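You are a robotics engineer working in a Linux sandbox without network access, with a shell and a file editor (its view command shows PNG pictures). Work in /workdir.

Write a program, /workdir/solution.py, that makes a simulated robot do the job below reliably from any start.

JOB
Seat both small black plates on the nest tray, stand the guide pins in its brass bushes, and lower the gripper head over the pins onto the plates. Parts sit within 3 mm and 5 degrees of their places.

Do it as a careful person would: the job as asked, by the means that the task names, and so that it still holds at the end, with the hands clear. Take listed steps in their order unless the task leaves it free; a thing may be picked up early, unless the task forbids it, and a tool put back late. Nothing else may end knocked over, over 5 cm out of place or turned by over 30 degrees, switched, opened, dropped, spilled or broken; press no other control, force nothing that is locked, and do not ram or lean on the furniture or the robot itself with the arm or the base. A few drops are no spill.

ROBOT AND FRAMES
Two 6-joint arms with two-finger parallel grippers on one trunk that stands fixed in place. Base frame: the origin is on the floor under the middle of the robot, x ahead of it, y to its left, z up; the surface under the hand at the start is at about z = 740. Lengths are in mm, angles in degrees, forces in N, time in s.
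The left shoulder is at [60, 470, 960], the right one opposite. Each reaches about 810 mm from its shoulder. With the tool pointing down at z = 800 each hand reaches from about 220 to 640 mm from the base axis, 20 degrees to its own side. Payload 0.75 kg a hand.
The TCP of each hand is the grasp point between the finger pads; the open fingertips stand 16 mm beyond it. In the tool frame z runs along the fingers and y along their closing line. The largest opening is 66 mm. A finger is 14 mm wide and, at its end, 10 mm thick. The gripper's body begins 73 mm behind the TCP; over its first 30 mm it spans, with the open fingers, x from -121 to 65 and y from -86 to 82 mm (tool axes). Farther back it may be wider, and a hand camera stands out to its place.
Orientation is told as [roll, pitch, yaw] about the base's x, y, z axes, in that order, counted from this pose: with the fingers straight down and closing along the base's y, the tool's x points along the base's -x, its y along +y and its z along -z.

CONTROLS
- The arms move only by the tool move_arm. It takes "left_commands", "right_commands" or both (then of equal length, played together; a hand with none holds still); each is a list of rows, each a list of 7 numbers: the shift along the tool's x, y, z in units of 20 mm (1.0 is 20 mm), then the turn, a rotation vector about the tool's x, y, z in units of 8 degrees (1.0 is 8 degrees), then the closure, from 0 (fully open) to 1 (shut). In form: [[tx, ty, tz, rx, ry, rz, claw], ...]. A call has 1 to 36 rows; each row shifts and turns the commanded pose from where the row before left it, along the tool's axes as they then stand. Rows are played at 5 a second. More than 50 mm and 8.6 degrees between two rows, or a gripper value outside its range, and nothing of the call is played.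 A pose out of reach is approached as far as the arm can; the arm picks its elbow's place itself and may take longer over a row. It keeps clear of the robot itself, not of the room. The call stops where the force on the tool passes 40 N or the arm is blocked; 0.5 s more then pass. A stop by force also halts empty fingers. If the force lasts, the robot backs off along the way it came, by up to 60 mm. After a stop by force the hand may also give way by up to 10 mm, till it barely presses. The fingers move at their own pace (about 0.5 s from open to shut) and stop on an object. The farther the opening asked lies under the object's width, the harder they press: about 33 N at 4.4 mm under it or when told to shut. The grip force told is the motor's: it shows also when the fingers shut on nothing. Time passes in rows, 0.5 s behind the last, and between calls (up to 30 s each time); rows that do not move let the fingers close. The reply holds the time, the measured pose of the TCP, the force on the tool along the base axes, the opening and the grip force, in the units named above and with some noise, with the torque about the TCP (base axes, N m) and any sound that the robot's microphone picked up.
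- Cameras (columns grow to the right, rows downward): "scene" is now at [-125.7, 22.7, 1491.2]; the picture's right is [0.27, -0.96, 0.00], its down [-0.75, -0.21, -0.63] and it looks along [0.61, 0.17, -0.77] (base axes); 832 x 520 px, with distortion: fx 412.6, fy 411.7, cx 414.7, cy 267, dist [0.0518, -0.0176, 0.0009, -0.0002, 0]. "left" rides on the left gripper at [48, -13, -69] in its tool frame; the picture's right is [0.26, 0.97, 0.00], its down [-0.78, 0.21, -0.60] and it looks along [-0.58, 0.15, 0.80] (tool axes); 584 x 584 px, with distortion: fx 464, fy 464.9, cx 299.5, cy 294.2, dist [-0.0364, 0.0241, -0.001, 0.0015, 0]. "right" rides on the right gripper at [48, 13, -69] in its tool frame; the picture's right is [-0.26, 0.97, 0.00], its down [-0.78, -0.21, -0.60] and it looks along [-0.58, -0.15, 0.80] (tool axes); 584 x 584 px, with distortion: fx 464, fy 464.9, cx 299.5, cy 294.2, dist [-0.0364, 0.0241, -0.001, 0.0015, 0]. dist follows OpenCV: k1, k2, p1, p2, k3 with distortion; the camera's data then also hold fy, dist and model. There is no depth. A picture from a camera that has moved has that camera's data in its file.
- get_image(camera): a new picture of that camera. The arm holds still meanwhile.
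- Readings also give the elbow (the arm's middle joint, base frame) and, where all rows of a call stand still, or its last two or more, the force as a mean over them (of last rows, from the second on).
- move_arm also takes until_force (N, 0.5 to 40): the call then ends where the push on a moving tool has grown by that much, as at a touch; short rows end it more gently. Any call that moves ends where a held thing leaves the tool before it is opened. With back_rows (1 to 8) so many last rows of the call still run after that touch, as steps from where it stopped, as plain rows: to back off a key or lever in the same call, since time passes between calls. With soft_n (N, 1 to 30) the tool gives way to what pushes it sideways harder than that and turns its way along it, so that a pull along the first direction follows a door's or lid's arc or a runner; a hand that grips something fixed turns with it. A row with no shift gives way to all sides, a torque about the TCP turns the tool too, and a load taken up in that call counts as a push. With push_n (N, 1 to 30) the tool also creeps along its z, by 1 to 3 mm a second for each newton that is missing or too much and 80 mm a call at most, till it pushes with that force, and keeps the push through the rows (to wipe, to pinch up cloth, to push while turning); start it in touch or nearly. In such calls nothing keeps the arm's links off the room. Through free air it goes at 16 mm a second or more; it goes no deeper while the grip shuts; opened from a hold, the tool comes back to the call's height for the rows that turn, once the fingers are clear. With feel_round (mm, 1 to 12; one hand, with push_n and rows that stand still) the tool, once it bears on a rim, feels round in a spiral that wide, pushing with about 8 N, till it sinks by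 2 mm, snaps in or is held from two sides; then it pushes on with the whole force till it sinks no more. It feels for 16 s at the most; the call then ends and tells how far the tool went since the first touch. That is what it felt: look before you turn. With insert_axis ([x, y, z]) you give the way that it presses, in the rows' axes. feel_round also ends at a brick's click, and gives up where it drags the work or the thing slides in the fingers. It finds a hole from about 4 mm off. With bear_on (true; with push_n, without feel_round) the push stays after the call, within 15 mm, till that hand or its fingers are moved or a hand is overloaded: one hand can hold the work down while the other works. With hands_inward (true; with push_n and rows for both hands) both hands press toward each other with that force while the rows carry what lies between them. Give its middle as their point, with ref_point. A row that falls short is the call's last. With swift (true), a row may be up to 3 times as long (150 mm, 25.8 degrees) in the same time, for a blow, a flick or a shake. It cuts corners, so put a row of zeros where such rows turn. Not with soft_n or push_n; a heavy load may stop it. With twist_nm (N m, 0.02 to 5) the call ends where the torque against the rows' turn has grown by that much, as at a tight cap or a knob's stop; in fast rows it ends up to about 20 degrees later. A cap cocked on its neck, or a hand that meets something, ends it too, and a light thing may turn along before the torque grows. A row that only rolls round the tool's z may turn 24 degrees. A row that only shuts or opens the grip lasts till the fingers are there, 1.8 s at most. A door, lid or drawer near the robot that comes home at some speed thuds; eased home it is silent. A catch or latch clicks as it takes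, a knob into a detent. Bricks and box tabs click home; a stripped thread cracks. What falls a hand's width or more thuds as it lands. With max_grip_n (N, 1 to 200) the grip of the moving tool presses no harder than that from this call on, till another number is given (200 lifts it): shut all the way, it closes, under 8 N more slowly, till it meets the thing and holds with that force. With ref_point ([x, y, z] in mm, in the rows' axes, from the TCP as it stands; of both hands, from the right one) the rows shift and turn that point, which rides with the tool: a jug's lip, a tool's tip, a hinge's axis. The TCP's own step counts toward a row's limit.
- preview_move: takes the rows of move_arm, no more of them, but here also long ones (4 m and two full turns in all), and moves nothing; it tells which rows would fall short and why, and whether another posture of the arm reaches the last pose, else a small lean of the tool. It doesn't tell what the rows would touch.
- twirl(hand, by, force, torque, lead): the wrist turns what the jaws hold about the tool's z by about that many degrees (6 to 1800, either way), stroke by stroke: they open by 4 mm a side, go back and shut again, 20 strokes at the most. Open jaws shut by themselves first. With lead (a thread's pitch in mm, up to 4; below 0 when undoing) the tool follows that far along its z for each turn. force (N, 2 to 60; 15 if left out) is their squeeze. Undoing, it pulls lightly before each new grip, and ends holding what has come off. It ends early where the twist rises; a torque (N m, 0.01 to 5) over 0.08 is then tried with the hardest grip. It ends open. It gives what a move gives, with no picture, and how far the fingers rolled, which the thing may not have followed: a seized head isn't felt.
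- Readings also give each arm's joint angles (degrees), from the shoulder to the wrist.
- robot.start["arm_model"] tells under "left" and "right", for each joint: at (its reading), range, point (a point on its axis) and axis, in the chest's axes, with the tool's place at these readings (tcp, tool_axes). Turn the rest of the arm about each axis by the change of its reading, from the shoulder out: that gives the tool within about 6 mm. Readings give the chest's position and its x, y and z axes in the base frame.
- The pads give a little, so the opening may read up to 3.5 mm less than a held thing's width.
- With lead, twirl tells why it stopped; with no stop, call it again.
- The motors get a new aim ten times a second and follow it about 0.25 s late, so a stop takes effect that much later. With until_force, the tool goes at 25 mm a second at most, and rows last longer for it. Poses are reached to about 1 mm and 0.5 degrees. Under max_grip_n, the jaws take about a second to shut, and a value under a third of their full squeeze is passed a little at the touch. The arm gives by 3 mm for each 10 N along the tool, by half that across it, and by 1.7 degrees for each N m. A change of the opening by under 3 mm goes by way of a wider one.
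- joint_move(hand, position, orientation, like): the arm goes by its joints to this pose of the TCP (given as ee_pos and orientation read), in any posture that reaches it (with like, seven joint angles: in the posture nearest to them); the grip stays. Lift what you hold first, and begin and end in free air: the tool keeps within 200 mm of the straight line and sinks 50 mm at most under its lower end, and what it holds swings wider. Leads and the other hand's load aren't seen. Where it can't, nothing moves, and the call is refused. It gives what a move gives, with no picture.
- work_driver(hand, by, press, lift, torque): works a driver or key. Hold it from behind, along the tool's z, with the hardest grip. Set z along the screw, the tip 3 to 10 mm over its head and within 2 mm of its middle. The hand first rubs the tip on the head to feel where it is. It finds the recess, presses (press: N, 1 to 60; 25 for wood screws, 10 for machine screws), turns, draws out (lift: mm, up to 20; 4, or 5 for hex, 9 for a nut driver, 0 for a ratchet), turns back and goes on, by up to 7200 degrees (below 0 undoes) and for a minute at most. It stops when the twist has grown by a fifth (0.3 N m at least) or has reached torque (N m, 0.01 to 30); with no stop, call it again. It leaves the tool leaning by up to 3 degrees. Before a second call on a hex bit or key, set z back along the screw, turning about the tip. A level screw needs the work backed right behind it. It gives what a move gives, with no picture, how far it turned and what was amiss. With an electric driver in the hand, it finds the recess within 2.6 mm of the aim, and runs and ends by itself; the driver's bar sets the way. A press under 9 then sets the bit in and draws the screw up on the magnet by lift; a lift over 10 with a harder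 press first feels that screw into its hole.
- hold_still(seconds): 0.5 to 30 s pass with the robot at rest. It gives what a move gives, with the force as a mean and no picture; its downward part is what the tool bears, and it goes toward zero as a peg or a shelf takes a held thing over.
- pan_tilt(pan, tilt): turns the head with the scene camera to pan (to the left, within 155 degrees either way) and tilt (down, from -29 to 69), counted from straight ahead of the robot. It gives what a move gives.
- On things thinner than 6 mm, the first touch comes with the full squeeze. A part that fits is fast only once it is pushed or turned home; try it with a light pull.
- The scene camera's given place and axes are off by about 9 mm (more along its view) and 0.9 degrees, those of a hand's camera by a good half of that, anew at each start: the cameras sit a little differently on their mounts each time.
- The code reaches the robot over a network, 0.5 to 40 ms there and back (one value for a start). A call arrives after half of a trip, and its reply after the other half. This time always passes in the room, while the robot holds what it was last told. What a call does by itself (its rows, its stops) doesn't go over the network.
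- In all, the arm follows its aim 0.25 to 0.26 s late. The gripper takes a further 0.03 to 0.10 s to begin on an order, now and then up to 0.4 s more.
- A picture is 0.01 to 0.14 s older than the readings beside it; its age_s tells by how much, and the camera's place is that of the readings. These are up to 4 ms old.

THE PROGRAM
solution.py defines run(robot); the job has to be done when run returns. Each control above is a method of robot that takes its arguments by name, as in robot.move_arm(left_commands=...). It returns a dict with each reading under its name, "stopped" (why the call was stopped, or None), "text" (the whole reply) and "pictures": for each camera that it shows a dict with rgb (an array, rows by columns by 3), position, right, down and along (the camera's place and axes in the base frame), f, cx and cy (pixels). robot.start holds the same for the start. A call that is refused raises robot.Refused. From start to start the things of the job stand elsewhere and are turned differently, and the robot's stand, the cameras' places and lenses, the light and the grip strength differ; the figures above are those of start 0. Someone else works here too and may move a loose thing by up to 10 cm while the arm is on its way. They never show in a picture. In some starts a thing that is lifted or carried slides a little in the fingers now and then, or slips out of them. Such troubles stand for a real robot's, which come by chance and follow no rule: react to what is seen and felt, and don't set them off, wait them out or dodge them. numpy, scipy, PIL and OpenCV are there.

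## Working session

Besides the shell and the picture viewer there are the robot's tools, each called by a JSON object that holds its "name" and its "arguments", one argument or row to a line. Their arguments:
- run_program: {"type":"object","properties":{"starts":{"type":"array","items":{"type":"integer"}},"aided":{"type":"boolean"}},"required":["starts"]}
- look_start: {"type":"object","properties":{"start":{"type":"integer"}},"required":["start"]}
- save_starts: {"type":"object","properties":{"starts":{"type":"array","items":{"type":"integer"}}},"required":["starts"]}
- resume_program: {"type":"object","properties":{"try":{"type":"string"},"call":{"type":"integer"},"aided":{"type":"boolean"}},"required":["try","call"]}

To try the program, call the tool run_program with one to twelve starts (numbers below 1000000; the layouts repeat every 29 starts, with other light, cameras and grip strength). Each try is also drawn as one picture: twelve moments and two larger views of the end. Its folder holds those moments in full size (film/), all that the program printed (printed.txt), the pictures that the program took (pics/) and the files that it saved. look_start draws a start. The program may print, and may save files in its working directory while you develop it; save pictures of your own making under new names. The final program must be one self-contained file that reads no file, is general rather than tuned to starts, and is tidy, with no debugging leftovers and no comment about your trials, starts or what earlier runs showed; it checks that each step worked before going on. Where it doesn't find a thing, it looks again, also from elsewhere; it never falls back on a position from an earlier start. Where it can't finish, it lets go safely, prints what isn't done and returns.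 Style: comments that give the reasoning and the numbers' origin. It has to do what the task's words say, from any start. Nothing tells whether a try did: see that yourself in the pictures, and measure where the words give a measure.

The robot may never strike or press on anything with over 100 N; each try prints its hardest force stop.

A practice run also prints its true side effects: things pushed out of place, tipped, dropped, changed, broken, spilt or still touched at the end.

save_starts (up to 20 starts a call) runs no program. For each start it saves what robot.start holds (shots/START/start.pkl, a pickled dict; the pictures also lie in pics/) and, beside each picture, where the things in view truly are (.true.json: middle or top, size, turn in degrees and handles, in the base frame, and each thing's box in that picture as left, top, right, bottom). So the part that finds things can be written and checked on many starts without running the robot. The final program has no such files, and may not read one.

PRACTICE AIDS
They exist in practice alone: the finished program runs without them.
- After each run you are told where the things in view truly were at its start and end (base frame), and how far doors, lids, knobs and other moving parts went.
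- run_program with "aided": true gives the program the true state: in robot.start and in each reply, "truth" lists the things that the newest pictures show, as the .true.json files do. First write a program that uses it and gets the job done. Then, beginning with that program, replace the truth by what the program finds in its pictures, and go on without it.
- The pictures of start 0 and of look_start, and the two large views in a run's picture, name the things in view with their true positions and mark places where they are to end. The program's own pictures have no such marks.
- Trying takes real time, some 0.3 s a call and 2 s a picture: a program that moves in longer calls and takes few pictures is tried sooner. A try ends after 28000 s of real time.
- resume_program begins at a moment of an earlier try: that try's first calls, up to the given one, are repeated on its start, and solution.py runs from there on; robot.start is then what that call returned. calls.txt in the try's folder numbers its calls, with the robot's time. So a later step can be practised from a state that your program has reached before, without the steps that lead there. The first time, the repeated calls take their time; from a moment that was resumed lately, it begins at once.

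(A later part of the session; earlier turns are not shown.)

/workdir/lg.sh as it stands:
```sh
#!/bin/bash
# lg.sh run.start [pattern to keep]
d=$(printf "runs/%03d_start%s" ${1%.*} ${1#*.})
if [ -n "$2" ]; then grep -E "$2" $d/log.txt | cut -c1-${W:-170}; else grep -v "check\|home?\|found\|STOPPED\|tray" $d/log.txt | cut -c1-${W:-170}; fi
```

{"name": "run_program", "arguments": {
  "starts": [7,13,14,15,16,17],
  "aided": true
}}

```text
start 7: the program ran to its end; ended at 618 s after 339 calls; force stops 0; side effects: none; picture: runs/026_start7/film.png
truly, at the start (base frame, mm): small black plate middle [536.0, -135.0, 753.0], turned -110.0 degrees; guide pin middle [314.0, -122.0, 792.0], turned -85.0 degrees; small black plate middle [379.0, -230.0, 752.0], turned -166.0 degrees; guide pin middle [364.0, -118.0, 792.0], turned -85.0 degrees; gripper head middle [465.0, 115.0, 785.0], turned -81.0 degrees; nest tray middle [315.0, 40.0, 757.0], turned -90.0 degrees; case middle [387.0, -325.0, 748.0], turned -121.0 degrees; red plug middle [392.0, 251.0, 746.0], turned -90.0 degrees; parking stand middle [555.0, 45.0, 761.0], turned -90.0 degrees; blue plug middle [324.0, 251.0, 746.0], turned -90.0 degrees; brown mailer left inner wall middle [353.0, -439.0, 741.0], turned to -0.0 degrees (shut 90.0, open 0.0); brown mailer left wall top middle [353.0, -470.0, 741.0], turned to -0.0 degrees (shut 90.0, open 0.0); yellow plug middle [256.0, 251.0, 746.0], turned -90.0 degrees; brown mailer left back ear middle [426.0, -515.0, 741.0], turned to 0.0 degrees (shut 90.0, open 0.0); brown mailer left lid wing middle [500.0, -522.0, 741.0], turned to 0.0 degrees (shut 90.0, open 0.0); ribbed rest middle [467.0, -90.0, 748.0], turned -91.0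 degrees
truly, at the end (base frame, mm): small black plate middle [315.0, 71.0, 772.0], turned -90.0 degrees; guide pin middle [315.0, 124.0, 801.0], turned -15.0 degrees; small black plate middle [314.0, 7.0, 772.0], turned -90.0 degrees; guide pin middle [315.0, -44.0, 801.0], turned -90.0 degrees; gripper head middle [315.0, 41.0, 821.0], turned -90.0 degrees; brown mailer left outer wall middle [353.0, -502.0, 741.0], turned to -0.0 degrees (shut 90.0, open 0.0); brown mailer left front ear middle [280.0, -515.0, 741.0], turned to -0.0 degrees (shut 90.0, open 0.0); brown mailer left wall top middle [353.0, -470.0, 741.0], turned to -0.0 degrees (shut 90.0, open 0.0); brown mailer left inner wall middle [353.0, -439.0, 741.0], turned to -0.0 degrees (shut 90.0, open 0.0); brown mailer left back ear middle [426.0, -515.0, 741.0], turned to 0.0 degrees (shut 90.0, open 0.0); brown mailer middle [353.0, -615.0, 741.0], turned -90.0 degrees; brown mailer front wall middle [279.0, -615.0, 741.0], turned to 0.0 degrees (shut 90.0, open 0.0); brown mailer back wall middle [428.0, -615.0, 741.0], turned to -0.0 degrees (shut 90.0, open 0.0); brown mailer left lid wing middle [500.0, -522.0, 741.0], turned to 0.0 degrees (shut 90.0, open 0.0); blue plug middle [358.0, 341.0, 746.0], turned -90.0 degrees; yellow plug middle [290.0, 341.0, 746.0], turned -90.0 degrees
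truly, parts that move: brown mailer left inner wall turns from 90 (shut) to 0 (open) degrees: -0 at the start, -0 to -0 on the way, -0 at the end; brown mailer left wall top turns from 90 (shut) to 0 (open) degrees: -0 at the start, -0 to -0 on the way, -0 at the end; brown mailer left back ear turns from 90 (shut) to 0 (open) degrees: 0 at the start, 0 to 0 on the way, 0 at the end; brown mailer left lid wing turns from 90 (shut) to 0 (open) degrees: 0 at the start, 0 to 0 on the way, 0 at the end; brown mailer left outer wall turns from 90 (shut) to 0 (open) degrees: -0 at the start, -0 to -0 on the way, -0 at the end; brown mailer left front ear turns from 90 (shut) to 0 (open) degrees: -0 at the start, -0 to -0 on the way, -0 at the end; brown mailer front wall turns from 90 (shut) to 0 (open) degrees: 0 at the start, 0 to 0 on the way, 0 at the end; brown mailer back wall turns from 90 (shut) to 0 (open) degrees: -0 at the start, -0 to -0 on the way, -0 at the end
Trouble: the plate doesn't go in.
The plates are seated, the pins stand in the bushes, and the head rests on the plates.
calls 340 pics 60 cpu 105

start 13: the program ran to its end; ended at 663 s after 327 calls; force stops 1, the hardest at 40 N; side effects: none; picture: runs/026_start13/film.png
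truly, at the start (base frame, mm): small black plate middle [444.0, 85.0, 752.0], turned 83.0 degrees; guide pin middle [279.0, -41.0, 792.0], turned -81.0 degrees; small black plate middle [525.0, -57.0, 752.0], turned 156.0 degrees; guide pin middle [328.0, -33.0, 792.0], turned -81.0 degrees; gripper head middle [638.0, 135.0, 789.0], turned -29.0 degrees; pin block middle [304.0, -37.0, 752.0], turned -81.0 degrees; case middle [320.0, -205.0, 748.0], turned -87.0 degrees; nest tray middle [315.0, 140.0, 757.0], turned -90.0 degrees; case middle [440.0, -205.0, 748.0], turned -92.0 degrees; ribbed rest middle [456.0, -11.0, 748.0], turned -82.0 degrees; brown mailer left inner wall middle [353.0, -339.0, 741.0], turned to -0.0 degrees (shut 90.0, open 0.0); blue plug middle [324.0, 351.0, 746.0], turned -90.0 degrees; yellow plug middle [256.0, 351.0, 746.0], turned -90.0 degrees; red plug middle [392.0, 351.0, 746.0], turned -90.0 degrees; brown mailer left wall top middle [353.0, -370.0, 741.0], turned to -0.0 degrees (shut 90.0, open 0.0); parking stand middle [564.0, 117.0, 761.0], turned -107.0 degrees
truly, at the end (base frame, mm): small black plate middle [315.0, 172.0, 772.0], turned 90.0 degrees; guide pin middle [315.0, 56.0, 801.0], turned 91.0 degrees; small black plate middle [315.0, 108.0, 772.0], turned -90.0 degrees; guide pin middle [315.0, 224.0, 801.0], turned 90.0 degrees; gripper head middle [315.0, 140.0, 821.0], turned 90.0 degrees; brown mailer middle [353.0, -515.0, 741.0], turned -90.0 degrees; brown mailer front wall middle [279.0, -515.0, 741.0], turned to 0.0 degrees (shut 90.0, open 0.0); blue plug middle [358.0, 441.0, 746.0], turned -90.0 degrees; yellow plug middle [290.0, 441.0, 746.0], turned -90.0 degrees; brown mailer back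 wall middle [428.0, -515.0, 741.0], turned to -0.0 degrees (shut 90.0, open 0.0); brown mailer right front ear middle [280.0, -615.0, 741.0], turned to -0.0 degrees (shut 90.0, open 0.0); brown mailer right outer wall middle [353.0, -628.0, 741.0], turned to -0.0 degrees (shut 90.0, open 0.0); red plug middle [426.0, 441.0, 746.0], turned -90.0 degrees; brown mailer left front ear middle [280.0, -415.0, 741.0], turned to -0.0 degrees (shut 90.0, open 0.0); brown mailer left outer wall middle [353.0, -402.0, 741.0], turned to -0.0 degrees (shut 90.0, open 0.0); brown mailer right back ear middle [426.0, -615.0, 741.0], turned to 0.0 degrees (shut 90.0, open 0.0)
truly, parts that move: brown mailer left inner wall turns from 90 (shut) to 0 (open) degrees: -0 at the start, -0 to -0 on the way, -0 at the end; brown mailer left wall top turns from 90 (shut) to 0 (open) degrees: -0 at the start, -0 to -0 on the way, -0 at the end; brown mailer front wall turns from 90 (shut) to 0 (open) degrees: 0 at the start, 0 to 0 on the way, 0 at the end; brown mailer back wall turns from 90 (shut) to 0 (open) degrees: -0 at the start, -0 to -0 on the way, -0 at the end; brown mailer right front ear turns from 90 (shut) to 0 (open) degrees: -0 at the start, -0 to -0 on the way, -0 at the end; brown mailer right outer wall turns from 90 (shut) to 0 (open) degrees: -0 at the start, -0 to -0 on the way, -0 at the end; brown mailer left front ear turns from 90 (shut) to 0 (open) degrees: -0 at the start, -0 to -0 on the way, -0 at the end; brown mailer left outer wall turns from 90 (shut) to 0 (open) degrees: -0 at the start, -0 to -0 on the way, -0 at the end
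Trouble: the plate is no longer where it was.
Trouble: the left arm was stopped on its way: stopped in row 4 (left hand): the force on the tool passed its limit at 40 N (the readings are from after the stop); the commanded pose is now the measured one.
The plates are seated, the pins stand in the bushes, and the head rests on the plates.
calls 328 pics 65 cpu 170

start 14: the program ran to its end; ended at 502 s after 269 calls; force stops 0; side effects: none; picture: runs/026_start14/film.png
truly, at the start (base frame, mm): small black plate middle [458.0, -34.0, 752.0], turned 147.0 degrees; guide pin middle [300.0, 71.0, 792.0], turned -81.0 degrees; small black plate middle [471.0, 295.0, 744.0], turned 32.0 degrees; guide pin middle [349.0, 79.0, 792.0], turned -81.0 degrees; gripper head middle [665.0, 212.0, 785.0], turned -73.0 degrees; pin block middle [324.0, 75.0, 752.0], turned -81.0 degrees; case middle [429.0, -124.0, 748.0], turned -67.0 degrees; ribbed rest middle [455.0, 115.0, 748.0], turned -90.0 degrees; case middle [542.0, -84.0, 748.0], turned -72.0 degrees; brown mailer left inner wall middle [353.0, -239.0, 741.0], turned to -0.0 degrees (shut 90.0, open 0.0); nest tray middle [315.0, 240.0, 757.0], turned -90.0 degrees; brown mailer left wall top middle [353.0, -270.0, 741.0], turned to -0.0 degrees (shut 90.0, open 0.0); blue plug middle [324.0, 451.0, 746.0], turned -90.0 degrees; yellow plug middle [256.0, 451.0, 746.0], turned -90.0 degrees; red plug middle [392.0, 451.0, 746.0], turned -90.0 degrees; brown mailer left outer wall middle [353.0, -302.0, 741.0], turned to -0.0 degrees (shut 90.0, open 0.0)
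truly, at the end (base frame, mm): small black plate middle [315.0, 208.0, 772.0], turned -90.0 degrees; guide pin middle [315.0, 324.0, 801.0], turned -76.0 degrees; small black plate middle [315.0, 272.0, 772.0], turned -90.0 degrees; guide pin middle [315.0, 156.0, 801.0], turned -91.0 degrees; gripper head middle [315.0, 240.0, 821.0], turned 90.0 degrees; blue plug middle [358.0, 541.0, 746.0], turned -90.0 degrees; brown mailer right outer wall middle [353.0, -528.0, 741.0], turned to -0.0 degrees (shut 90.0, open 0.0); brown mailer right wall top middle [353.0, -560.0, 741.0], turned to -0.0 degrees (shut 90.0, open 0.0); blue plug middle [324.0, 451.0, 746.0], turned -90.0 degrees; yellow plug middle [290.0, 541.0, 746.0], turned -90.0 degrees; brown mailer right front ear middle [280.0, -515.0, 741.0], turned to -0.0 degrees (shut 90.0, open 0.0); red plug middle [392.0, 451.0, 746.0], turned -90.0 degrees; brown mailer right inner wall middle [353.0, -591.0, 741.0], turned to -0.0 degrees (shut 90.0, open 0.0); red plug middle [426.0, 541.0, 746.0], turned -90.0 degrees; yellow plug middle [256.0, 451.0, 746.0], turned -90.0 degrees; brown mailer right back ear middle [426.0, -515.0, 741.0], turned to 0.0 degrees (shut 90.0, open 0.0)
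truly, parts that move: brown mailer left inner wall turns from 90 (shut) to 0 (open) degrees: -0 at the start, -0 to -0 on the way, -0 at the end; brown mailer left wall top turns from 90 (shut) to 0 (open) degrees: -0 at the start, -0 to -0 on the way, -0 at the end; brown mailer left outer wall turns from 90 (shut) to 0 (open) degrees: -0 at the start, -0 to -0 on the way, -0 at the end; brown mailer right outer wall turns from 90 (shut) to 0 (open) degrees: -0 at the start, -0 to -0 on the way, -0 at the end; brown mailer right wall top turns from 90 (shut) to 0 (open) degrees: -0 at the start, -0 to -0 on the way, -0 at the end; brown mailer right front ear turns from 90 (shut) to 0 (open) degrees: -0 at the start, -0 to -0 on the way, -0 at the end; brown mailer right inner wall turns from 90 (shut) to 0 (open) degrees: -0 at the start, -0 to -0 on the way, -0 at the end; brown mailer right back ear turns from 90 (shut) to 0 (open) degrees: 0 at the start, 0 to 0 on the way, 0 at the end
The plates are seated, the pins stand in the bushes, and the head rests on the plates.
calls 270 pics 55 cpu 111

start 15: the program ran to its end; ended at 627 s after 331 calls; force stops 0; side effects: none; picture: runs/026_start15/film.png
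truly, at the start (base frame, mm): small black plate middle [509.0, 84.0, 760.0], turned -90.0 degrees; guide pin middle [371.0, -6.0, 792.0], turned -89.0 degrees; small black plate middle [564.0, 17.0, 755.0], turned -80.0 degrees; guide pin middle [421.0, -5.0, 792.0], turned -89.0 degrees; gripper head middle [561.0, 254.0, 789.0], turned -12.0 degrees; nest tray middle [365.0, 190.0, 757.0], turned -90.0 degrees; pin block middle [396.0, -5.0, 752.0], turned -89.0 degrees; case middle [370.0, -155.0, 748.0], turned -87.0 degrees; blue plug middle [374.0, 401.0, 746.0], turned -90.0 degrees; yellow plug middle [306.0, 401.0, 746.0], turned -90.0 degrees; ribbed rest middle [509.0, 44.0, 748.0], turned -90.0 degrees; red plug middle [442.0, 401.0, 746.0], turned -90.0 degrees; parking stand middle [606.0, 228.0, 761.0], turned -78.0 degrees; case middle [490.0, -155.0, 748.0], turned -92.0 degrees; yellow plug middle [340.0, 491.0, 746.0], turned -90.0 degrees; blue plug middle [408.0, 491.0, 746.0], turned -90.0 degrees
truly, at the end (base frame, mm): small black plate middle [365.0, 222.0, 772.0], turned 90.0 degrees; guide pin middle [365.0, 274.0, 801.0], turned -58.0 degrees; small black plate middle [365.0, 158.0, 772.0], turned -90.0 degrees; guide pin middle [365.0, 106.0, 801.0], turned 3.0 degrees; gripper head middle [365.0, 190.0, 821.0], turned 90.0 degrees; yellow plug middle [340.0, 491.0, 746.0], turned -90.0 degrees; brown mailer right front ear middle [330.0, -565.0, 741.0], turned to -0.0 degrees (shut 90.0, open 0.0); brown mailer front wall middle [329.0, -465.0, 741.0], turned to 0.0 degrees (shut 90.0, open 0.0); blue plug middle [408.0, 491.0, 746.0], turned -90.0 degrees; brown mailer middle [403.0, -465.0, 741.0], turned -90.0 degrees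; brown mailer right outer wall middle [403.0, -578.0, 741.0], turned to -0.0 degrees (shut 90.0, open 0.0); yellow plug middle [306.0, 401.0, 746.0], turned -90.0 degrees; brown mailer right wall top middle [403.0, -610.0, 741.0], turned to -0.0 degrees (shut 90.0, open 0.0); blue plug middle [374.0, 401.0, 746.0], turned -90.0 degrees; brown mailer right inner wall middle [403.0, -641.0, 741.0], turned to -0.0 degrees (shut 90.0, open 0.0); brown mailer left front ear middle [330.0, -365.0, 741.0], turned to -0.0 degrees (shut 90.0, open 0.0)
truly, parts that move: brown mailer right front ear turns from 90 (shut) to 0 (open) degrees: -0 at the start, -0 to -0 on the way, -0 at the end; brown mailer front wall turns from 90 (shut) to 0 (open) degrees: 0 at the start, 0 to 0 on the way, 0 at the end; brown mailer right outer wall turns from 90 (shut) to 0 (open) degrees: -0 at the start, -0 to -0 on the way, -0 at the end; brown mailer right wall top turns from 90 (shut) to 0 (open) degrees: -0 at the start, -0 to -0 on the way, -0 at the end; brown mailer right inner wall turns from 90 (shut) to 0 (open) degrees: -0 at the start, -0 to -0 on the way, -0 at the end; brown mailer right back ear turns from 90 (shut) to 0 (open) degrees: 0 at the start, 0 to 0 on the way, 0 at the end; brown mailer left front ear turns from 90 (shut) to 0 (open) degrees: -0 at the start, -0 to -0 on the way, -0 at the end; brown mailer back wall turns from 90 (shut) to 0 (open) degrees: -0 at the start, -0 to -0 on the way, -0 at the end
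Trouble: the plate slipped out of the fingers.
The plates are seated, the pins stand in the bushes, and the head rests on the plates.
calls 332 pics 64 cpu 121

start 16: the program ran to its end; ended at 564 s after 266 calls; force stops 0; side effects: none; picture: runs/026_start16/film.png
truly, at the start (base frame, mm): small black plate middle [587.0, -108.0, 744.0], turned 9.0 degrees; guide pin middle [318.0, -58.0, 792.0], turned -104.0 degrees; small black plate middle [334.0, -225.0, 752.0], turned -151.0 degrees; guide pin middle [367.0, -70.0, 792.0], turned -104.0 degrees; gripper head middle [532.0, 171.0, 789.0], turned -31.0 degrees; pin block middle [342.0, -64.0, 752.0], turned -104.0 degrees; case middle [307.0, -300.0, 748.0], turned -90.0 degrees; nest tray middle [365.0, 90.0, 757.0], turned -90.0 degrees; case middle [490.0, -255.0, 748.0], turned -92.0 degrees; ribbed rest middle [505.0, -35.0, 748.0], turned -90.0 degrees; brown mailer left inner wall middle [403.0, -389.0, 741.0], turned to -0.0 degrees (shut 90.0, open 0.0); yellow plug middle [306.0, 301.0, 746.0], turned -90.0 degrees; blue plug middle [374.0, 301.0, 746.0], turned -90.0 degrees; brown mailer left wall top middle [403.0, -420.0, 741.0], turned to -0.0 degrees (shut 90.0, open 0.0); red plug middle [442.0, 301.0, 746.0], turned -90.0 degrees; parking stand middle [572.0, 130.0, 761.0], turned -87.0 degrees
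truly, at the end (base frame, mm): small black plate middle [365.0, 122.0, 772.0], turned -90.0 degrees; guide pin middle [364.0, 174.0, 801.0], turned -88.0 degrees; small black plate middle [365.0, 58.0, 772.0], turned 90.0 degrees; guide pin middle [364.0, 6.0, 801.0], turned -17.0 degrees; gripper head middle [363.0, 91.0, 821.0], turned 90.0 degrees; brown mailer front wall middle [329.0, -565.0, 741.0], turned to 0.0 degrees (shut 90.0, open 0.0); brown mailer left front ear middle [330.0, -465.0, 741.0], turned to -0.0 degrees (shut 90.0, open 0.0); brown mailer middle [403.0, -565.0, 741.0], turned -90.0 degrees; brown mailer left outer wall middle [403.0, -452.0, 741.0], turned to -0.0 degrees (shut 90.0, open 0.0); yellow plug middle [340.0, 391.0, 746.0], turned -90.0 degrees; brown mailer left wall top middle [403.0, -420.0, 741.0], turned to -0.0 degrees (shut 90.0, open 0.0); blue plug middle [408.0, 391.0, 746.0], turned -90.0 degrees; brown mailer right front ear middle [330.0, -665.0, 741.0], turned to -0.0 degrees (shut 90.0, open 0.0); brown mailer left inner wall middle [403.0, -389.0, 741.0], turned to -0.0 degrees (shut 90.0, open 0.0); brown mailer back wall middle [478.0, -565.0, 741.0], turned to -0.0 degrees (shut 90.0, open 0.0); brown mailer left back ear middle [476.0, -465.0, 741.0], turned to 0.0 degrees (shut 90.0, open 0.0)
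truly, parts that move: brown mailer left inner wall turns from 90 (shut) to 0 (open) degrees: -0 at the start, -0 to -0 on the way, -0 at the end; brown mailer left wall top turns from 90 (shut) to 0 (open) degrees: -0 at the start, -0 to -0 on the way, -0 at the end; brown mailer front wall turns from 90 (shut) to 0 (open) degrees: 0 at the start, 0 to 0 on the way, 0 at the end; brown mailer left front ear turns from 90 (shut) to 0 (open) degrees: -0 at the start, -0 to -0 on the way, -0 at the end; brown mailer left outer wall turns from 90 (shut) to 0 (open) degrees: -0 at the start, -0 to -0 on the way, -0 at the end; brown mailer right front ear turns from 90 (shut) to 0 (open) degrees: -0 at the start, -0 to -0 on the way, -0 at the end; brown mailer back wall turns from 90 (shut) to 0 (open) degrees: -0 at the start, -0 to -0 on the way, -0 at the end; brown mailer left back ear turns from 90 (shut) to 0 (open) degrees: 0 at the start, 0 to 0 on the way, 0 at the end
The plates are seated, the pins stand in the bushes, and the head rests on the plates.
calls 267 pics 55 cpu 114

start 17: the program ran to its end; ended at 596 s after 307 calls; force stops 0; side effects: none; picture: runs/026_start17/film.png
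truly, at the start (base frame, mm): small black plate middle [463.0, 161.0, 744.0], turned 146.0 degrees; guide pin middle [307.0, -12.0, 792.0], turned -91.0 degrees; small black plate middle [434.0, -105.0, 744.0], turned 54.0 degrees; guide pin middle [357.0, -13.0, 792.0], turned -91.0 degrees; gripper head middle [660.0, 159.0, 785.0], turned 57.0 degrees; nest tray middle [315.0, 140.0, 757.0], turned -90.0 degrees; red plug middle [392.0, 351.0, 746.0], turned -90.0 degrees; blue plug middle [324.0, 351.0, 746.0], turned -90.0 degrees; yellow plug middle [256.0, 351.0, 746.0], turned -90.0 degrees; parking stand middle [555.0, 145.0, 761.0], turned -90.0 degrees; ribbed rest middle [455.0, 15.0, 748.0], turned -90.0 degrees; pin block middle [332.0, -13.0, 752.0], turned -91.0 degrees; blue plug middle [358.0, 441.0, 746.0], turned -90.0 degrees; red plug middle [426.0, 441.0, 746.0], turned -90.0 degrees; yellow plug middle [290.0, 441.0, 746.0], turned -90.0 degrees; case middle [320.0, -205.0, 748.0], turned -87.0 degrees
truly, at the end (base frame, mm): small black plate middle [315.0, 108.0, 772.0], turned -90.0 degrees; guide pin middle [314.0, 57.0, 801.0], turned 99.0 degrees; small black plate middle [315.0, 172.0, 772.0], turned -90.0 degrees; guide pin middle [315.0, 225.0, 801.0], turned 90.0 degrees; gripper head middle [314.0, 141.0, 821.0], turned -90.0 degrees; brown mailer middle [353.0, -515.0, 741.0], turned -90.0 degrees; brown mailer front wall middle [279.0, -515.0, 741.0], turned to 0.0 degrees (shut 90.0, open 0.0); blue plug middle [358.0, 441.0, 746.0], turned -90.0 degrees; yellow plug middle [290.0, 441.0, 746.0], turned -90.0 degrees; brown mailer back wall middle [428.0, -515.0, 741.0], turned to -0.0 degrees (shut 90.0, open 0.0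); brown mailer right front ear middle [280.0, -615.0, 741.0], turned to -0.0 degrees (shut 90.0, open 0.0); brown mailer right outer wall middle [353.0, -628.0, 741.0], turned to -0.0 degrees (shut 90.0, open 0.0); red plug middle [426.0, 441.0, 746.0], turned -90.0 degrees; brown mailer left front ear middle [280.0, -415.0, 741.0], turned to -0.0 degrees (shut 90.0, open 0.0); brown mailer left outer wall middle [353.0, -402.0, 741.0], turned to -0.0 degrees (shut 90.0, open 0.0); brown mailer right back ear middle [426.0, -615.0, 741.0], turned to 0.0 degrees (shut 90.0, open 0.0)
truly, parts that move: brown mailer front wall turns from 90 (shut) to 0 (open) degrees: 0 at the start, 0 to 0 on the way, 0 at the end; brown mailer back wall turns from 90 (shut) to 0 (open) degrees: -0 at the start, -0 to -0 on the way, -0 at the end; brown mailer right front ear turns from 90 (shut) to 0 (open) degrees: -0 at the start, -0 to -0 on the way, -0 at the end; brown mailer left front ear turns from 90 (shut) to 0 (open) degrees: -0 at the start, -0 to -0 on the way, -0 at the end; brown mailer right outer wall turns from 90 (shut) to 0 (open) degrees: -0 at the start, -0 to -0 on the way, -0 at the end; brown mailer left outer wall turns from 90 (shut) to 0 (open) degrees: -0 at the start, -0 to -0 on the way, -0 at the end; brown mailer right back ear turns from 90 (shut) to 0 (open) degrees: 0 at the start, 0 to 0 on the way, 0 at the end; brown mailer left back ear turns from 90 (shut) to 0 (open) degrees: 0 at the start, 0 to 0 on the way, 0 at the end
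Trouble: the left arm was stopped on its way: stopped in row 9 (left hand): the held thing left the tool; the commanded pose is now the measured one.
The plates are seated, the pins stand in the bushes, and the head rests on the plates.
calls 308 pics 63 cpu 130
```

```bash
cd /workdir; W=200 ./lg.sh 26.7 | head -70; echo ------; W=200 ./lg.sh 26.13 | grep -B14 -A6 "stopped on"; echo -----; W=200 ./lg.sh 26.16 | tail -16
```

```text
[71] PLAN plate 0 0.47 ('right', 46, 3, 62)
[76] hover plate 0.96 121 moved [0.9 1.  0.1] ([536.0, -135.0, 753.0], -110.0, 11)
[82] down [ 0.1 -0.2 -0.7 -0.1 -0.2 -0.2] [-5.7 -5.   0.9]
[84] hover plate 0.87 121 moved [ 0.  -0.6  0.1] ([536.0, -135.0, 753.0], -110.0, 11)
[85] shut 45.50 [ 0.1  0.3 -0.7] [-6.3 -3.3 -0.2]
[89] held 0.88 0.88 121 w 45.50 [-0.3  0.2  0.1  0.1  0.   0. ] [ 530.9 -130.3  797.7] ([536.0, -134.0, 797.0], -110.0, 11)
[89] PUT True 0.10 63.50 [-0. 32. 32.]
[93] held 0.88 0.88 121 w 45.50 [ 0.   0.  -0.   0.1  0.  -0. ] [309.6  72.9 792.7] ([317.0, 70.0, 792.0], -90.0, 0)
[102] near [-0.8 -0.4  6.2  0.1  0.5 -0.2] [-0.5  1.1  1. ]
[103] down [ 0.1 -0.7  2.  -0.2  0.  -0.2] [2.5 8.8 1.3]
[104] down [ 0.1  0.   0.1  0.1 -0.1  0.1] [0.2 2.4 2.5]
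[108] after 0.93 122 [-0.  -0.2 -0.3] tilt 0.68 True ([315.0, 71.0, 772.0], -90.0, 0)
[108] PLAN plate 0 0.50 ('right', 46, 10, 62)
[114] hover plate 0.92 116 moved [ 0.7  0.2 -0.1] ([379.0, -230.0, 752.0], -166.0, 10)
[119] down [-0.7 -2.7 -0.2 -0.2  0.3 -0.3] [-1.9 -0.9  0. ]
[122] hover plate 0.89 119 moved [0.  0.4 0.4] ([379.0, -230.0, 752.0], -166.0, 10)
[123] shut 45.40 [-0.1 -2.1  0.3] [-2.7 -1.7  1.2]
[126] held 0.90 0.90 109 w 45.40 [-0.6  0.1  0.3  1.1 -0.3 -0.1] [ 376.4 -227.2  798.7] ([382.0, -229.0, 798.0], -166.0, 10)
[126] PUT True 0.50 59.40 [  0. -32.  32.]
[131] held 0.90 0.90 108 w 45.40 [ 0.   0.  -0.   0.1  0.   0. ] [309.    9.3 790.9] ([315.0, 7.0, 790.0], -90.0, 0)
[137] near [ 0.1  0.   9.1  0.2  0.  -0.1] [-2.4 -4.5  0.6]
[138] down [ 1.2  1.9  5.   0.4 -0.1  0.1] [-4.3 -6.1  7. ]
[139] down [ 1.4  1.6  6.4  0.3 -0.1 -0.2] [-2.  -4.2  0.6]
[140] FELT [-6.5 -0.6  2.1  0.9  0.3 -0.3] [-2.2 -3.7  0.2]
[143] held 0.90 0.90 108 w 45.40 [ 0.3  0.  -0.2  0.4 -2.2  0.3] [302.5   9.6 787.2] ([309.0, 7.0, 787.0], -90.0, 2)
[145] near [ 0.5  0.2  6.8 -0.3  0.2 -0.1] [-2.9 -5.7 -0.2]
[146] down [ 0.  -0.7  4.9 -0.6  0.3  0.3] [-1.  -1.5 -0.4]
[147] down [-0.2 -0.5  1.7 -0.6  0.4 -0. ] [-1.9 -4.2 -0.9]
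[148] down [-0.3 -0.8  1.1 -0.2  0.2 -0.1] [-2.2 -4.5 -0.8]
[149] FELT [-0.  -0.8  1.2  0.4  0.4 -0. ] [-2.5 -3.  -1.1]
[153] held 0.88 0.88 108 w 45.40 [ 0.   0.  -0.2  0.2 -0.2  0.1] [307.7   9.4 792.7] ([314.0, 7.0, 792.0], -90.0, 0)
[162] near [-0.3  1.  11.8  0.1  0.3 -0.1] [ 2.   4.2 -2.8]
[163] down [-0.6  0.3  6.1  0.2  0.2 -0.4] [-2.7 -5.3 -0.6]
[164] FELT [ 0.1 -0.6  1.4  0.4  0.1 -0.3] [-1.4 -3.4 -0.3]
[165] MISHAP the plate doesn't go in
[169] held 0.88 0.88 108 w 45.40 [-0.   0.1 -0.   0.4  0.  -0. ] [306.7   8.5 806.7] ([313.0, 6.0, 807.0], -90.0, 1)
[169] PUT False 7.10 63.40 [160.  -96.   20.2]
[173] held 0.85 0.85 108 w 45.40 [-0.  -0.1 -0.  -0.5  0.2  0. ] [467.3 -55.8 779.6] ([473.0, -59.0, 780.0], 90.0, 1)
[182] near [-1.8 -0.2  7.  -0.3  0.2  0.1] [ 1.5  1.  -3.1]
[183] down [ 2.6  3.1  1.1  0.5 -0.6 -0. ] [-5.3 -4.3  0.7]
[184] down [ 2.7  3.1  2.1  0.7 -0.7  0.1] [-4.9 -5.3 -0.6]
[188] after 0.90 110 [ 3.3  4.  -1.3] tilt 0.14 False ([479.0, -53.0, 760.0], 90.0, 0)
[188] PLAN plate 0 0.51 ('right', 46, 12, 62)
[194] hover plate 0.88 117 moved [-0.  -0.8  1.1] ([479.0, -53.0, 760.0], 90.0, 0)
[199] down [ 1.1  0.7  1.   0.3 -0.2  0.2] [-3.9 -3.3  1.3]
[201] hover plate 0.93 127 moved [ 0.1 -0.5 -0.8] ([479.0, -53.0, 760.0], 90.0, 0)
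[202] shut 45.00 [0.8 0.9 0.8] [0.5 1.4 2. ]
[205] held 0.87 0.87 119 w 45.00 [ 1.7  0.2 -0.2 -0.1 -0.1  0.3] [471.9 -50.7 802.4] ([479.0, -54.0, 803.0], 90.0, 0)
[205] PUT True 0.50 59.00 [  0. -32.  32.]
[210] held 0.86 0.86 120 w 45.00 [-0.1 -0.  -0.  -0.1  0.1  0. ] [307.3  10.4 790.9] ([314.0, 7.0, 791.0], -90.0, 0)
[219] near [-1.8 -1.8  7.6 -0.4  0.3 -0. ] [1.1 2.8 0.3]
[220] down [-0.2  0.6  3.4  0.2 -0.   0.5] [-2.1 -4.9 -0.8]
[221] down [ 0.4  1.8  4.8  0.4 -0.1  0.4] [-3.1 -5.4  0.1]
[222] FELT [-0.  -0.6  2.8  1.5 -0.2 -0. ] [-3.4 -5.4 -0.7]
[226] held 0.87 0.87 119 w 45.00 [-0.1  0.1 -0.2  0.3  0.7  0.1] [308.4   8.6 791.4] ([314.0, 6.0, 791.0], -90.0, 1)
[234] near [-0.  -0.5  6.4 -0.3 -0.1 -0.1] [-3.2 -5.9  0.9]
[235] down [-0.4 -1.1 -0.2 -0.2  0.1 -0.1] [-0.3  0.2  5.5]
[239] after 0.95 117 [-0.4  0.2  0.3] tilt 0.28 True ([314.0, 7.0, 772.0], -90.0, 0)
[239] PLAN pin 0 0.92 ('left', 12, 25, 28)
[246] hover pin 0.58 80 moved [-0.1 -0.1  0.4] ([314.0, -122.0, 792.0], -85.0, 0)
[250] down [ 0.5  0.1 -0.6 -0.   0.1  0.1] [ 2.1 -2.   0.2]
[252] hover pin 0.70 61 moved [ 0.7 -0.8  1. ] ([314.0, -122.0, 792.0], -85.0, 0)
[253] shut 11.30 [-0.4  1.4 -2.3] [0.1 0.2 3.5]
[256] held 0.48 0.48 51 w 11.30 [ 1.1 -0.3  3.8 -0.   0.5 -0. ] [ 310.2 -122.1  831.2] ([315.0, -123.0, 834.0], -85.0, 0)
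[256] PUT True 0.00 29.30 [-0.1 84.  60.5]
[260] held 0.83 0.83 37 w 11.30 [ 1.1  0.2 -2.2  0.4 -0.9 -0.2] [306.  126.3 853.7] ([313.0, 124.0, 855.0], -15.0, 1)
[261] near [-0.1  0.6 25.5  0.1 -0.  -0.1] [-0.2 -0.3  0.2]
[262] down [ 0.4 -0.9 -0.8  0.2 -0.1 -0.4] [-3.   1.3  3.6]
[266] after 0.76 80 [0.9 0.  0.8] tilt 0.33 True ([315.0, 123.0, 801.0], -15.0, 0)
[266] PLAN pin 0 0.00 ('right', 12, 1, 28)
------
[226] shut 11.30 [-0.7  0.4  0. ] [ 0.5 -0.1  5.5]
[229] held 0.63 0.63 44 w 11.30 [ 1.1  0.2  0.3  0.3  0.6 -0. ] [276.4 -40.2 833.7] ([279.0, -41.0, 834.0], -80.0, 0)
[229] PUT True 0.00 29.30 [  0.1 -84.   60.5]
[232] held 0.67 0.67 37 w 11.30 [-0.3  0.1  0.6 -0.1  0.1  0. ] [310.7  59.9 850.5] ([313.0, 58.0, 852.0], 91.0, 1)
[233] near [ 0.5 -0.1 26.  -0.3  0.2 -0. ] [ 1.1 -2.7  1.6]
[234] down [ 1.1 -0.4 -0.3 -0.2  0.1  0.1] [-0.5  1.7  7.9]
[238] after 0.76 82 [0.6 0.2 0.4] tilt 0.30 True ([315.0, 56.0, 801.0], 91.0, 0)
[238] PLAN head 0 12.37 ('left', 40, 29, 56)
[243] hover head 0.82 120 moved [-0.   0.3 -1.1] ([638.0, 135.0, 789.0], -29.0, 5)
[249] down [-0.1 -0.3 -1.2  0.3  0.1 -0. ] [-6.9  4.2  1.2]
[251] hover head 0.66 81 moved [ 0.8 -0.2  0.3] ([638.0, 135.0, 789.0], -29.0, 5)
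[252] shut 39.80 [-0.9  0.  -1.5] [-5.2  2.6  1.8]
[256] held 0.53 0.60 80 w 39.80 [-0.7  0.1  0.3 -0.7  0.8 -0.2] [632.  139.1 832.2] ([635.0, 137.0, 834.0], -29.0, 11)
[256] PUT False 6.36 57.80 [96.  32.  45.4]
[259] MISHAP the left arm was stopped on its way: stopped in row 4 (left hand): the force on the tool passed its limit at 40 N (the readings are from after the stop); the commanded pose is now the mea
[263] held 0.65 0.65 80 w 39.80 [ 0.4 -0.1 -0.2  0.6 -0.3  0.3] [516.  202.  864.8] ([519.0, 201.0, 865.0], -22.0, 48)
[263] PUT False 6.37 57.80 [96.  32.  45.4]
[269] held 0.74 0.74 81 w 39.80 [-0.3  0.2 -0.4  0.1 -1.1 -0.1] [409.4 174.2 822.2] ([413.0, 172.0, 822.0], 90.0, 1)
[278] near [-0.7  1.3  9.2  0.4  0.1 -0.1] [-3.8  4.3 -3.3]
[279] down [-0.9  0.7  0.4  0.2  0.1 -0.1] [-1.1  1.5  3.5]
[283] after 0.80 100 [ 0.5  0.6 -0.7] tilt 0.39 True ([411.0, 172.0, 785.0], 89.0, 0)
-----
[216] down [-0.9 -0.7  3.3 -0.2  0.1 -0.3] [-0.4 -0.4  1.7]
[217] down [-0.1 -0.7  3.3 -0.1  0.1 -0.4] [-0.8 -0.4  2.5]
[221] after 0.74 84 [0.  0.6 1.2] tilt 0.11 True ([364.0, 6.0, 801.0], -17.0, 0)
[221] PLAN head 0 0.20 ('left', 40, 4, 56)
[227] hover head 0.79 169 moved [-0.2 -0.6 -0.4] ([532.0, 171.0, 789.0], -31.0, 5)
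[233] down [ 0.8 -0.9 -2.5 -0.2 -0.3 -0. ] [-1.3  1.2  1.1]
[235] hover head 0.81 126 moved [ 0.7 -0.1 -0.1] ([532.0, 171.0, 789.0], -31.0, 5)
[236] shut 39.40 [-0.1 -0.7 -3.4] [ 1.7 -0.6  3.5]
[239] held 0.69 0.69 128 w 39.40 [ 0.1  0.1  0.1 -0.2 -0.  -0. ] [533.6 170.1 828.5] ([530.0, 171.0, 829.0], -31.0, 1)
[239] PUT True 0.00 57.40 [-0.  -0.  81.4]
[245] held 0.69 0.69 129 w 39.40 [ 0.1 -0.1  0.   0.2 -0.4 -0. ] [367.4  90.1 882.9] ([364.0, 91.0, 883.0], 90.0, 1)
[248] near [ 0.5 -0.1 40.5 -0.1 -0.1  0. ] [-0.2  0.4 -3. ]
[249] down [-0.1  0.3  8.  -0.2 -0.2  0. ] [ 0.2 -0.9 -1.4]
[249] near [-0.1  0.3  8.  -0.2 -0.2  0. ] [ 0.2 -0.9 -1.4]
[250] down [-1.3  1.1  0.3  0.2  0.2 -0. ] [0.5 0.1 0.3]
[254] after 0.80 156 [-1.4  1.6 -0.7] tilt 0.16 True ([363.0, 91.0, 821.0], 90.0, 0)
```

```bash
cd /workdir && cat t33.py; python t33.py 26.7 131 165 | cut -c1-230; python t33.py 26.13 254 262 | cut -c1-230
```

```text
from lib import *
L=load(sys.argv[1])
for i in range(int(sys.argv[2]),min(int(sys.argv[3])+1,len(L))):
    n,k,r=L[i]
    if n=='get_image': print(i,n,k); continue
    s='left' if 'left_commands' in k or (n!='move_arm' and len(sys.argv)<5) else 'right'
    rows=np.array(k.get(s+'_commands',[[0]*7]))
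    print(i,n,s[0],len(rows),(rows[:,:6].sum(0)*[20,20,20,8,8,8]).round(1),'c%.2f'%rows[-1,6],{a:b for a,b in k.items() if 'commands' not in a},'->',r[s+'_ee_pos'],rq(r,s),r[s+'_force'],r[s+'_gripper_width'],r['stopped'] or '')
131 get_image {'camera': 'right'}
132 move_arm r 3 [ 2.5  1.8 12.   0.1 -0.3 -0.2] c1.00 {} -> [310.2, 17.9, 787.9] [63.1 48.9 65.8 -1.  62.3 68.6] [-1.9, -5.1, 0.2] 45.4 
133 move_arm r 2 [-1.7 -0.3  0.  -0.1  0.1  0.1] c1.00 {} -> [312.4, 19.3, 788.5] [63.1 49.3 65.  -1.  62.5 68.6] [-2.9, -5.6, 0.2] 45.4 
134 move_arm r 2 [ -1.5   1.1 -10.3  -1.1  -0.3  -0. ] c1.00 {} -> [313.7, 18.2, 786.7] [63.  49.3 65.1 -0.9 62.5 68.4] [1.8, 5.6, -2.2] 45.4 
135 move_arm r 2 [-0.  -1.9 -0.3 -0.  -0.2  0.1] c1.00 {} -> [313.0, 16.5, 783.7] [62.9 49.3 65.8 -0.9 62.  68.3] [4.4, 8.1, -2.9] 45.4 
136 move_arm r 2 [ 1.2  0.5 -4.3 -0.1  0.4 -0.1] c1.00 {} -> [311.3, 17.1, 787.6] [62.9 48.5 66.3 -0.6 62.  68.1] [2.8, 6.2, -2.9] 45.4 
137 move_arm r 2 [-0.1 -1.1 11.8  0.7  0.1  0.1] c1.00 {} -> [312.5, 17.3, 789.4] [62.9 48.5 66.2 -0.7 61.9 68.4] [-2.4, -4.5, 0.6] 45.4 
138 move_arm r 5 [ 1.7  0.1 12.2  0.2 -0.1 -0.4] c1.00 {'until_force': 10.0} -> [312.7, 18.8, 785.9] [62.9 49.2 65.7 -0.7 61.5 68.2] [-4.3, -6.1, 7.0] 45.4 
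139 move_arm r 4 [ 2.2 -4.5  9.7  0.8  0.2  0. ] c1.00 {'until_force': 10.0} -> [312.4, 18.8, 786.3] [62.9 49.1 65.6 -0.8 61.8 68.5] [-2.0, -4.2, 0.6] 45.4 stopped in row 4 (right hand): the force on the tool changed by as much as
140 move_arm r 3 [0. 0. 0. 0. 0. 0.] c1.00 {'push_n': 5, 'feel_round': 4.0, 'insert_axis': [0.0034622752609541996, -0.0131846569980002, 0.9999070844182785]} -> [304.7, 16.6, 782.3] [63.3 48.1 68.5 -0.1 59.5 68.7] [-2.2, -3.7, 0.2]
141 move_arm r 4 [ -3.5   5.3 -26.2  -1.   -0.5   0.2] c1.00 {} -> [306.1, 15.7, 794.2] [63.3 46.9 68.2 -0.3 61.2 68.6] [1.1, 1.2, -3.1] 45.4 
142 hold_still l 1 [0 0 0 0 0 0] c0.00 {'seconds': 0.5} -> [328.1, 512.1, 1029.1] [-11.6 -16.6 113.5   3.8  82.4  -4.5] [-0.3, -0.1, 0.7] 66.1 
143 get_image {'camera': 'right'}
144 move_arm r 3 [-4.3 -4.9 23.5  2.1  2.5 -0.5] c1.00 {} -> [311.9, 16.0, 786.4] [62.2 49.  65.8  1.4 62.4 66.6] [-2.2, -5.8, 1.3] 45.4 
145 move_arm r 2 [-1.   0.5 -0.2  0.4 -0.1 -0.3] c1.00 {} -> [312.5, 17.1, 786.2] [62.1 49.8 64.2  1.5 63.9 66.4] [-2.9, -5.7, -0.2] 45.4 
146 move_arm r 4 [ 3.1 -1.9 14.   0.1  0.2 -0.2] c1.00 {'until_force': 10.0} -> [312.1, 17.2, 785.7] [62.1 50.  64.2  1.5 64.  66. ] [-1.0, -1.5, -0.4] 45.4 stopped in row 3 (right hand): the force on the tool changed by as much a
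147 move_arm r 3 [ 3.2 -3.8 17.3  0.4  0.3  0.3] c1.00 {'until_force': 10.0} -> [312.7, 16.6, 781.0] [62.1 50.4 64.1  1.6 63.8 66.3] [-1.9, -4.2, -0.9] 45.4 stopped in row 3 (right hand): the force on the tool changed by as much a
148 move_arm r 3 [ 1.3 -1.   5.5 -0.4 -0.4 -0.3] c1.00 {'until_force': 10.0} -> [312.8, 16.7, 781.3] [62.1 50.  65.   1.6 62.8 66.3] [-2.2, -4.5, -0.8] 45.4 stopped in row 3 (right hand): the force on the tool changed by as much a
149 move_arm r 3 [0. 0. 0. 0. 0. 0.] c1.00 {'push_n': 5, 'feel_round': 4.0, 'insert_axis': [-0.04039987591077958, -0.011406306565512675, 0.9991184845637313]} -> [312.7, 16.3, 781.1] [61.9 49.7 65.6  2.1 62.1 65.8] [-2.5, -3.0, -1.
150 move_arm r 4 [ -2.6   5.1 -27.5  -1.   -0.5   0.1] c1.00 {} -> [310.9, 15.8, 793.9] [62.  48.6 65.2  1.9 64.1 65.9] [1.0, 1.7, -3.1] 45.4 
151 move_arm r 2 [-0.4  0.1 -5.8  0.1 -0.1 -0. ] c1.00 {} -> [311.0, 15.6, 799.1] [62.  48.1 64.9  1.9 64.8 65.9] [2.2, 1.9, -3.6] 45.4 
152 hold_still l 1 [0 0 0 0 0 0] c0.00 {'seconds': 0.5} -> [328.1, 512.1, 1029.1] [-11.6 -16.6 113.5   3.8  82.4  -4.5] [0.2, 0.6, -0.1] 66.1 
153 get_image {'camera': 'right'}
154 move_arm r 3 [ 4.5 -7.1 31.8  1.8  0.6 -0.1] c1.00 {} -> [311.6, 15.8, 788.5] [62.  48.8 65.6  1.9 63.2 66. ] [0.5, 0.7, 1.0] 45.4 
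155 move_arm r 2 [-1.4  3.2  1.4 -0.4 -0.2 -0.3] c1.00 {} -> [313.0, 16.1, 784.6] [62.  49.5 65.2  1.6 62.9 66.1] [-1.8, -4.7, 1.0] 45.4 
156 move_arm r 2 [ 0.4  1.4 -0.  -0.4  0.1 -0.1] c1.00 {} -> [312.1, 16.1, 783.1] [62.  49.7 65.   1.8 62.9 65.8] [-4.0, -6.9, 1.6] 45.4 
157 move_arm r 2 [ -0.8   3.9 -15.   -1.1  -0.4   0.2] c1.00 {} -> [312.5, 16.0, 783.3] [61.9 49.7 65.   2.1 62.9 65.7] [1.7, 0.9, -3.0] 45.4 
158 move_arm r 2 [ 0.3  0.5 -3.1  0.  -0.3 -0. ] c1.00 {} -> [312.6, 16.0, 783.6] [61.9 49.7 64.9  2.  62.9 65.7] [0.2, 0.3, -3.8] 45.4 
159 move_arm r 2 [ 0.8  0.1 -3.1  0.1 -0.2  0. ] c1.00 {} -> [310.7, 18.1, 787.0] [62.4 49.3 64.9  1.3 63.2 66.5] [1.7, 2.4, -2.8] 45.4 
160 move_arm r 2 [-1.6 -1.2 -0.1 -0.   0.4  0.1] c1.00 {} -> [311.1, 18.0, 787.4] [62.3 49.2 64.9  1.7 63.2 66.2] [1.5, 3.6, -2.8] 45.4 
161 move_arm r 2 [-1.8 -1.6 -0.1  0.2  0.1  0.1] c1.00 {} -> [313.1, 15.6, 788.9] [62.  49.2 64.9  1.8 63.7 65.9] [0.5, 2.2, -2.3] 45.4 
162 move_arm r 2 [ 0.   1.  -0.  -0.3  0.   0.2] c1.00 {} -> [312.2, 18.1, 789.4] [62.  49.1 64.6  2.1 63.8 65.9] [2.0, 4.2, -2.8] 45.4 
163 move_arm r 5 [ 3.4 -6.8 28.2  1.5  0.3 -0.2] c1.00 {'until_force': 10.0} -> [313.2, 16.0, 784.1] [62.  49.4 65.2  2.1 62.8 66.2] [-2.7, -5.3, -0.6] 45.4 stopped in row 5 (right hand): the force on the tool changed by as much a
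164 move_arm r 3 [0. 0. 0. 0. 0. 0.] c1.00 {'push_n': 5, 'feel_round': 4.0, 'insert_axis': [-0.04409035710998233, -0.021370860356460877, 0.9987989420987283]} -> [312.1, 17.3, 780.3] [61.9 49.6 65.8  2.1 61.8 65.9] [-1.4, -3.4, -0.
165 move_arm r 4 [ -2.6   5.2 -27.5  -1.   -0.5   0.1] c1.00 {} -> [312.5, 16.8, 795.5] [62.  48.2 65.7  2.  63.  66.2] [3.1, 4.9, -3.5] 45.4 
254 move_arm l 3 [-3.9 -0.4 -8.7  0.1  0.5  0.1] c1.00 {} -> [636.9, 136.7, 853.7] [30.  58.  38.   0.2 60.  -0.6] [-10.0, 5.7, -4.5] 39.8 
255 hold_still l 1 [0 0 0 0 0 0] c0.00 {'seconds': 0.5} -> [637.0, 136.7, 853.7] [30.  58.1 38.   0.2 60.  -0.6] [-8.9, 5.1, -3.8] 39.8 
256 get_image {'camera': 'left'}
257 move_arm l 5 [-32.6   0.  -74.7   0.   -0.5   0. ] c1.00 {} -> [636.0, 137.5, 938.3] [30.  59.7 18.9  0.2 77.1 -0.6] [-5.8, 3.5, -4.2] 39.8 
258 move_arm l 8 [110.5  -1.  -11.7   0.3  31.8  -0. ] c1.00 {} -> [533.2, 196.7, 869.0] [ 30.   60.7  27.5   0.3 104.5  -0.1] [19.6, -11.3, -11.7] 39.8 
259 move_arm l 36 [ 69.9 -20.   18.  -13.4  -8.  -81.5] c1.00 {} -> [529.7, 194.5, 862.6] [ 30.5  60.7  28.6  -0.3 103.9   3.1] [-4.0, 1.6, -3.1] 39.8 stopped in row 4 (left hand): the force on the tool passed its limit at 40 N (t
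260 hold_still l 1 [0 0 0 0 0 0] c0.00 {'seconds': 0.5} -> [529.7, 194.4, 862.6] [ 30.5  60.8  28.6  -0.2 103.9   3.1] [-2.5, 2.0, -2.6] 39.8 
261 move_arm l 4 [  3.7  -0.  -14.   -0.2   0.5   0.3] c1.00 {} -> [529.2, 194.6, 880.4] [ 30.6  62.1  23.2  -0.2 108.4   3.1] [-9.4, 4.7, -4.3] 39.8 
262 hold_still l 1 [0 0 0 0 0 0] c0.00 {'seconds': 0.5} -> [529.3, 194.6, 880.4] [ 30.6  62.1  23.1  -0.2 108.4   3.1] [-7.4, 4.8, -3.6] 39.8 
```

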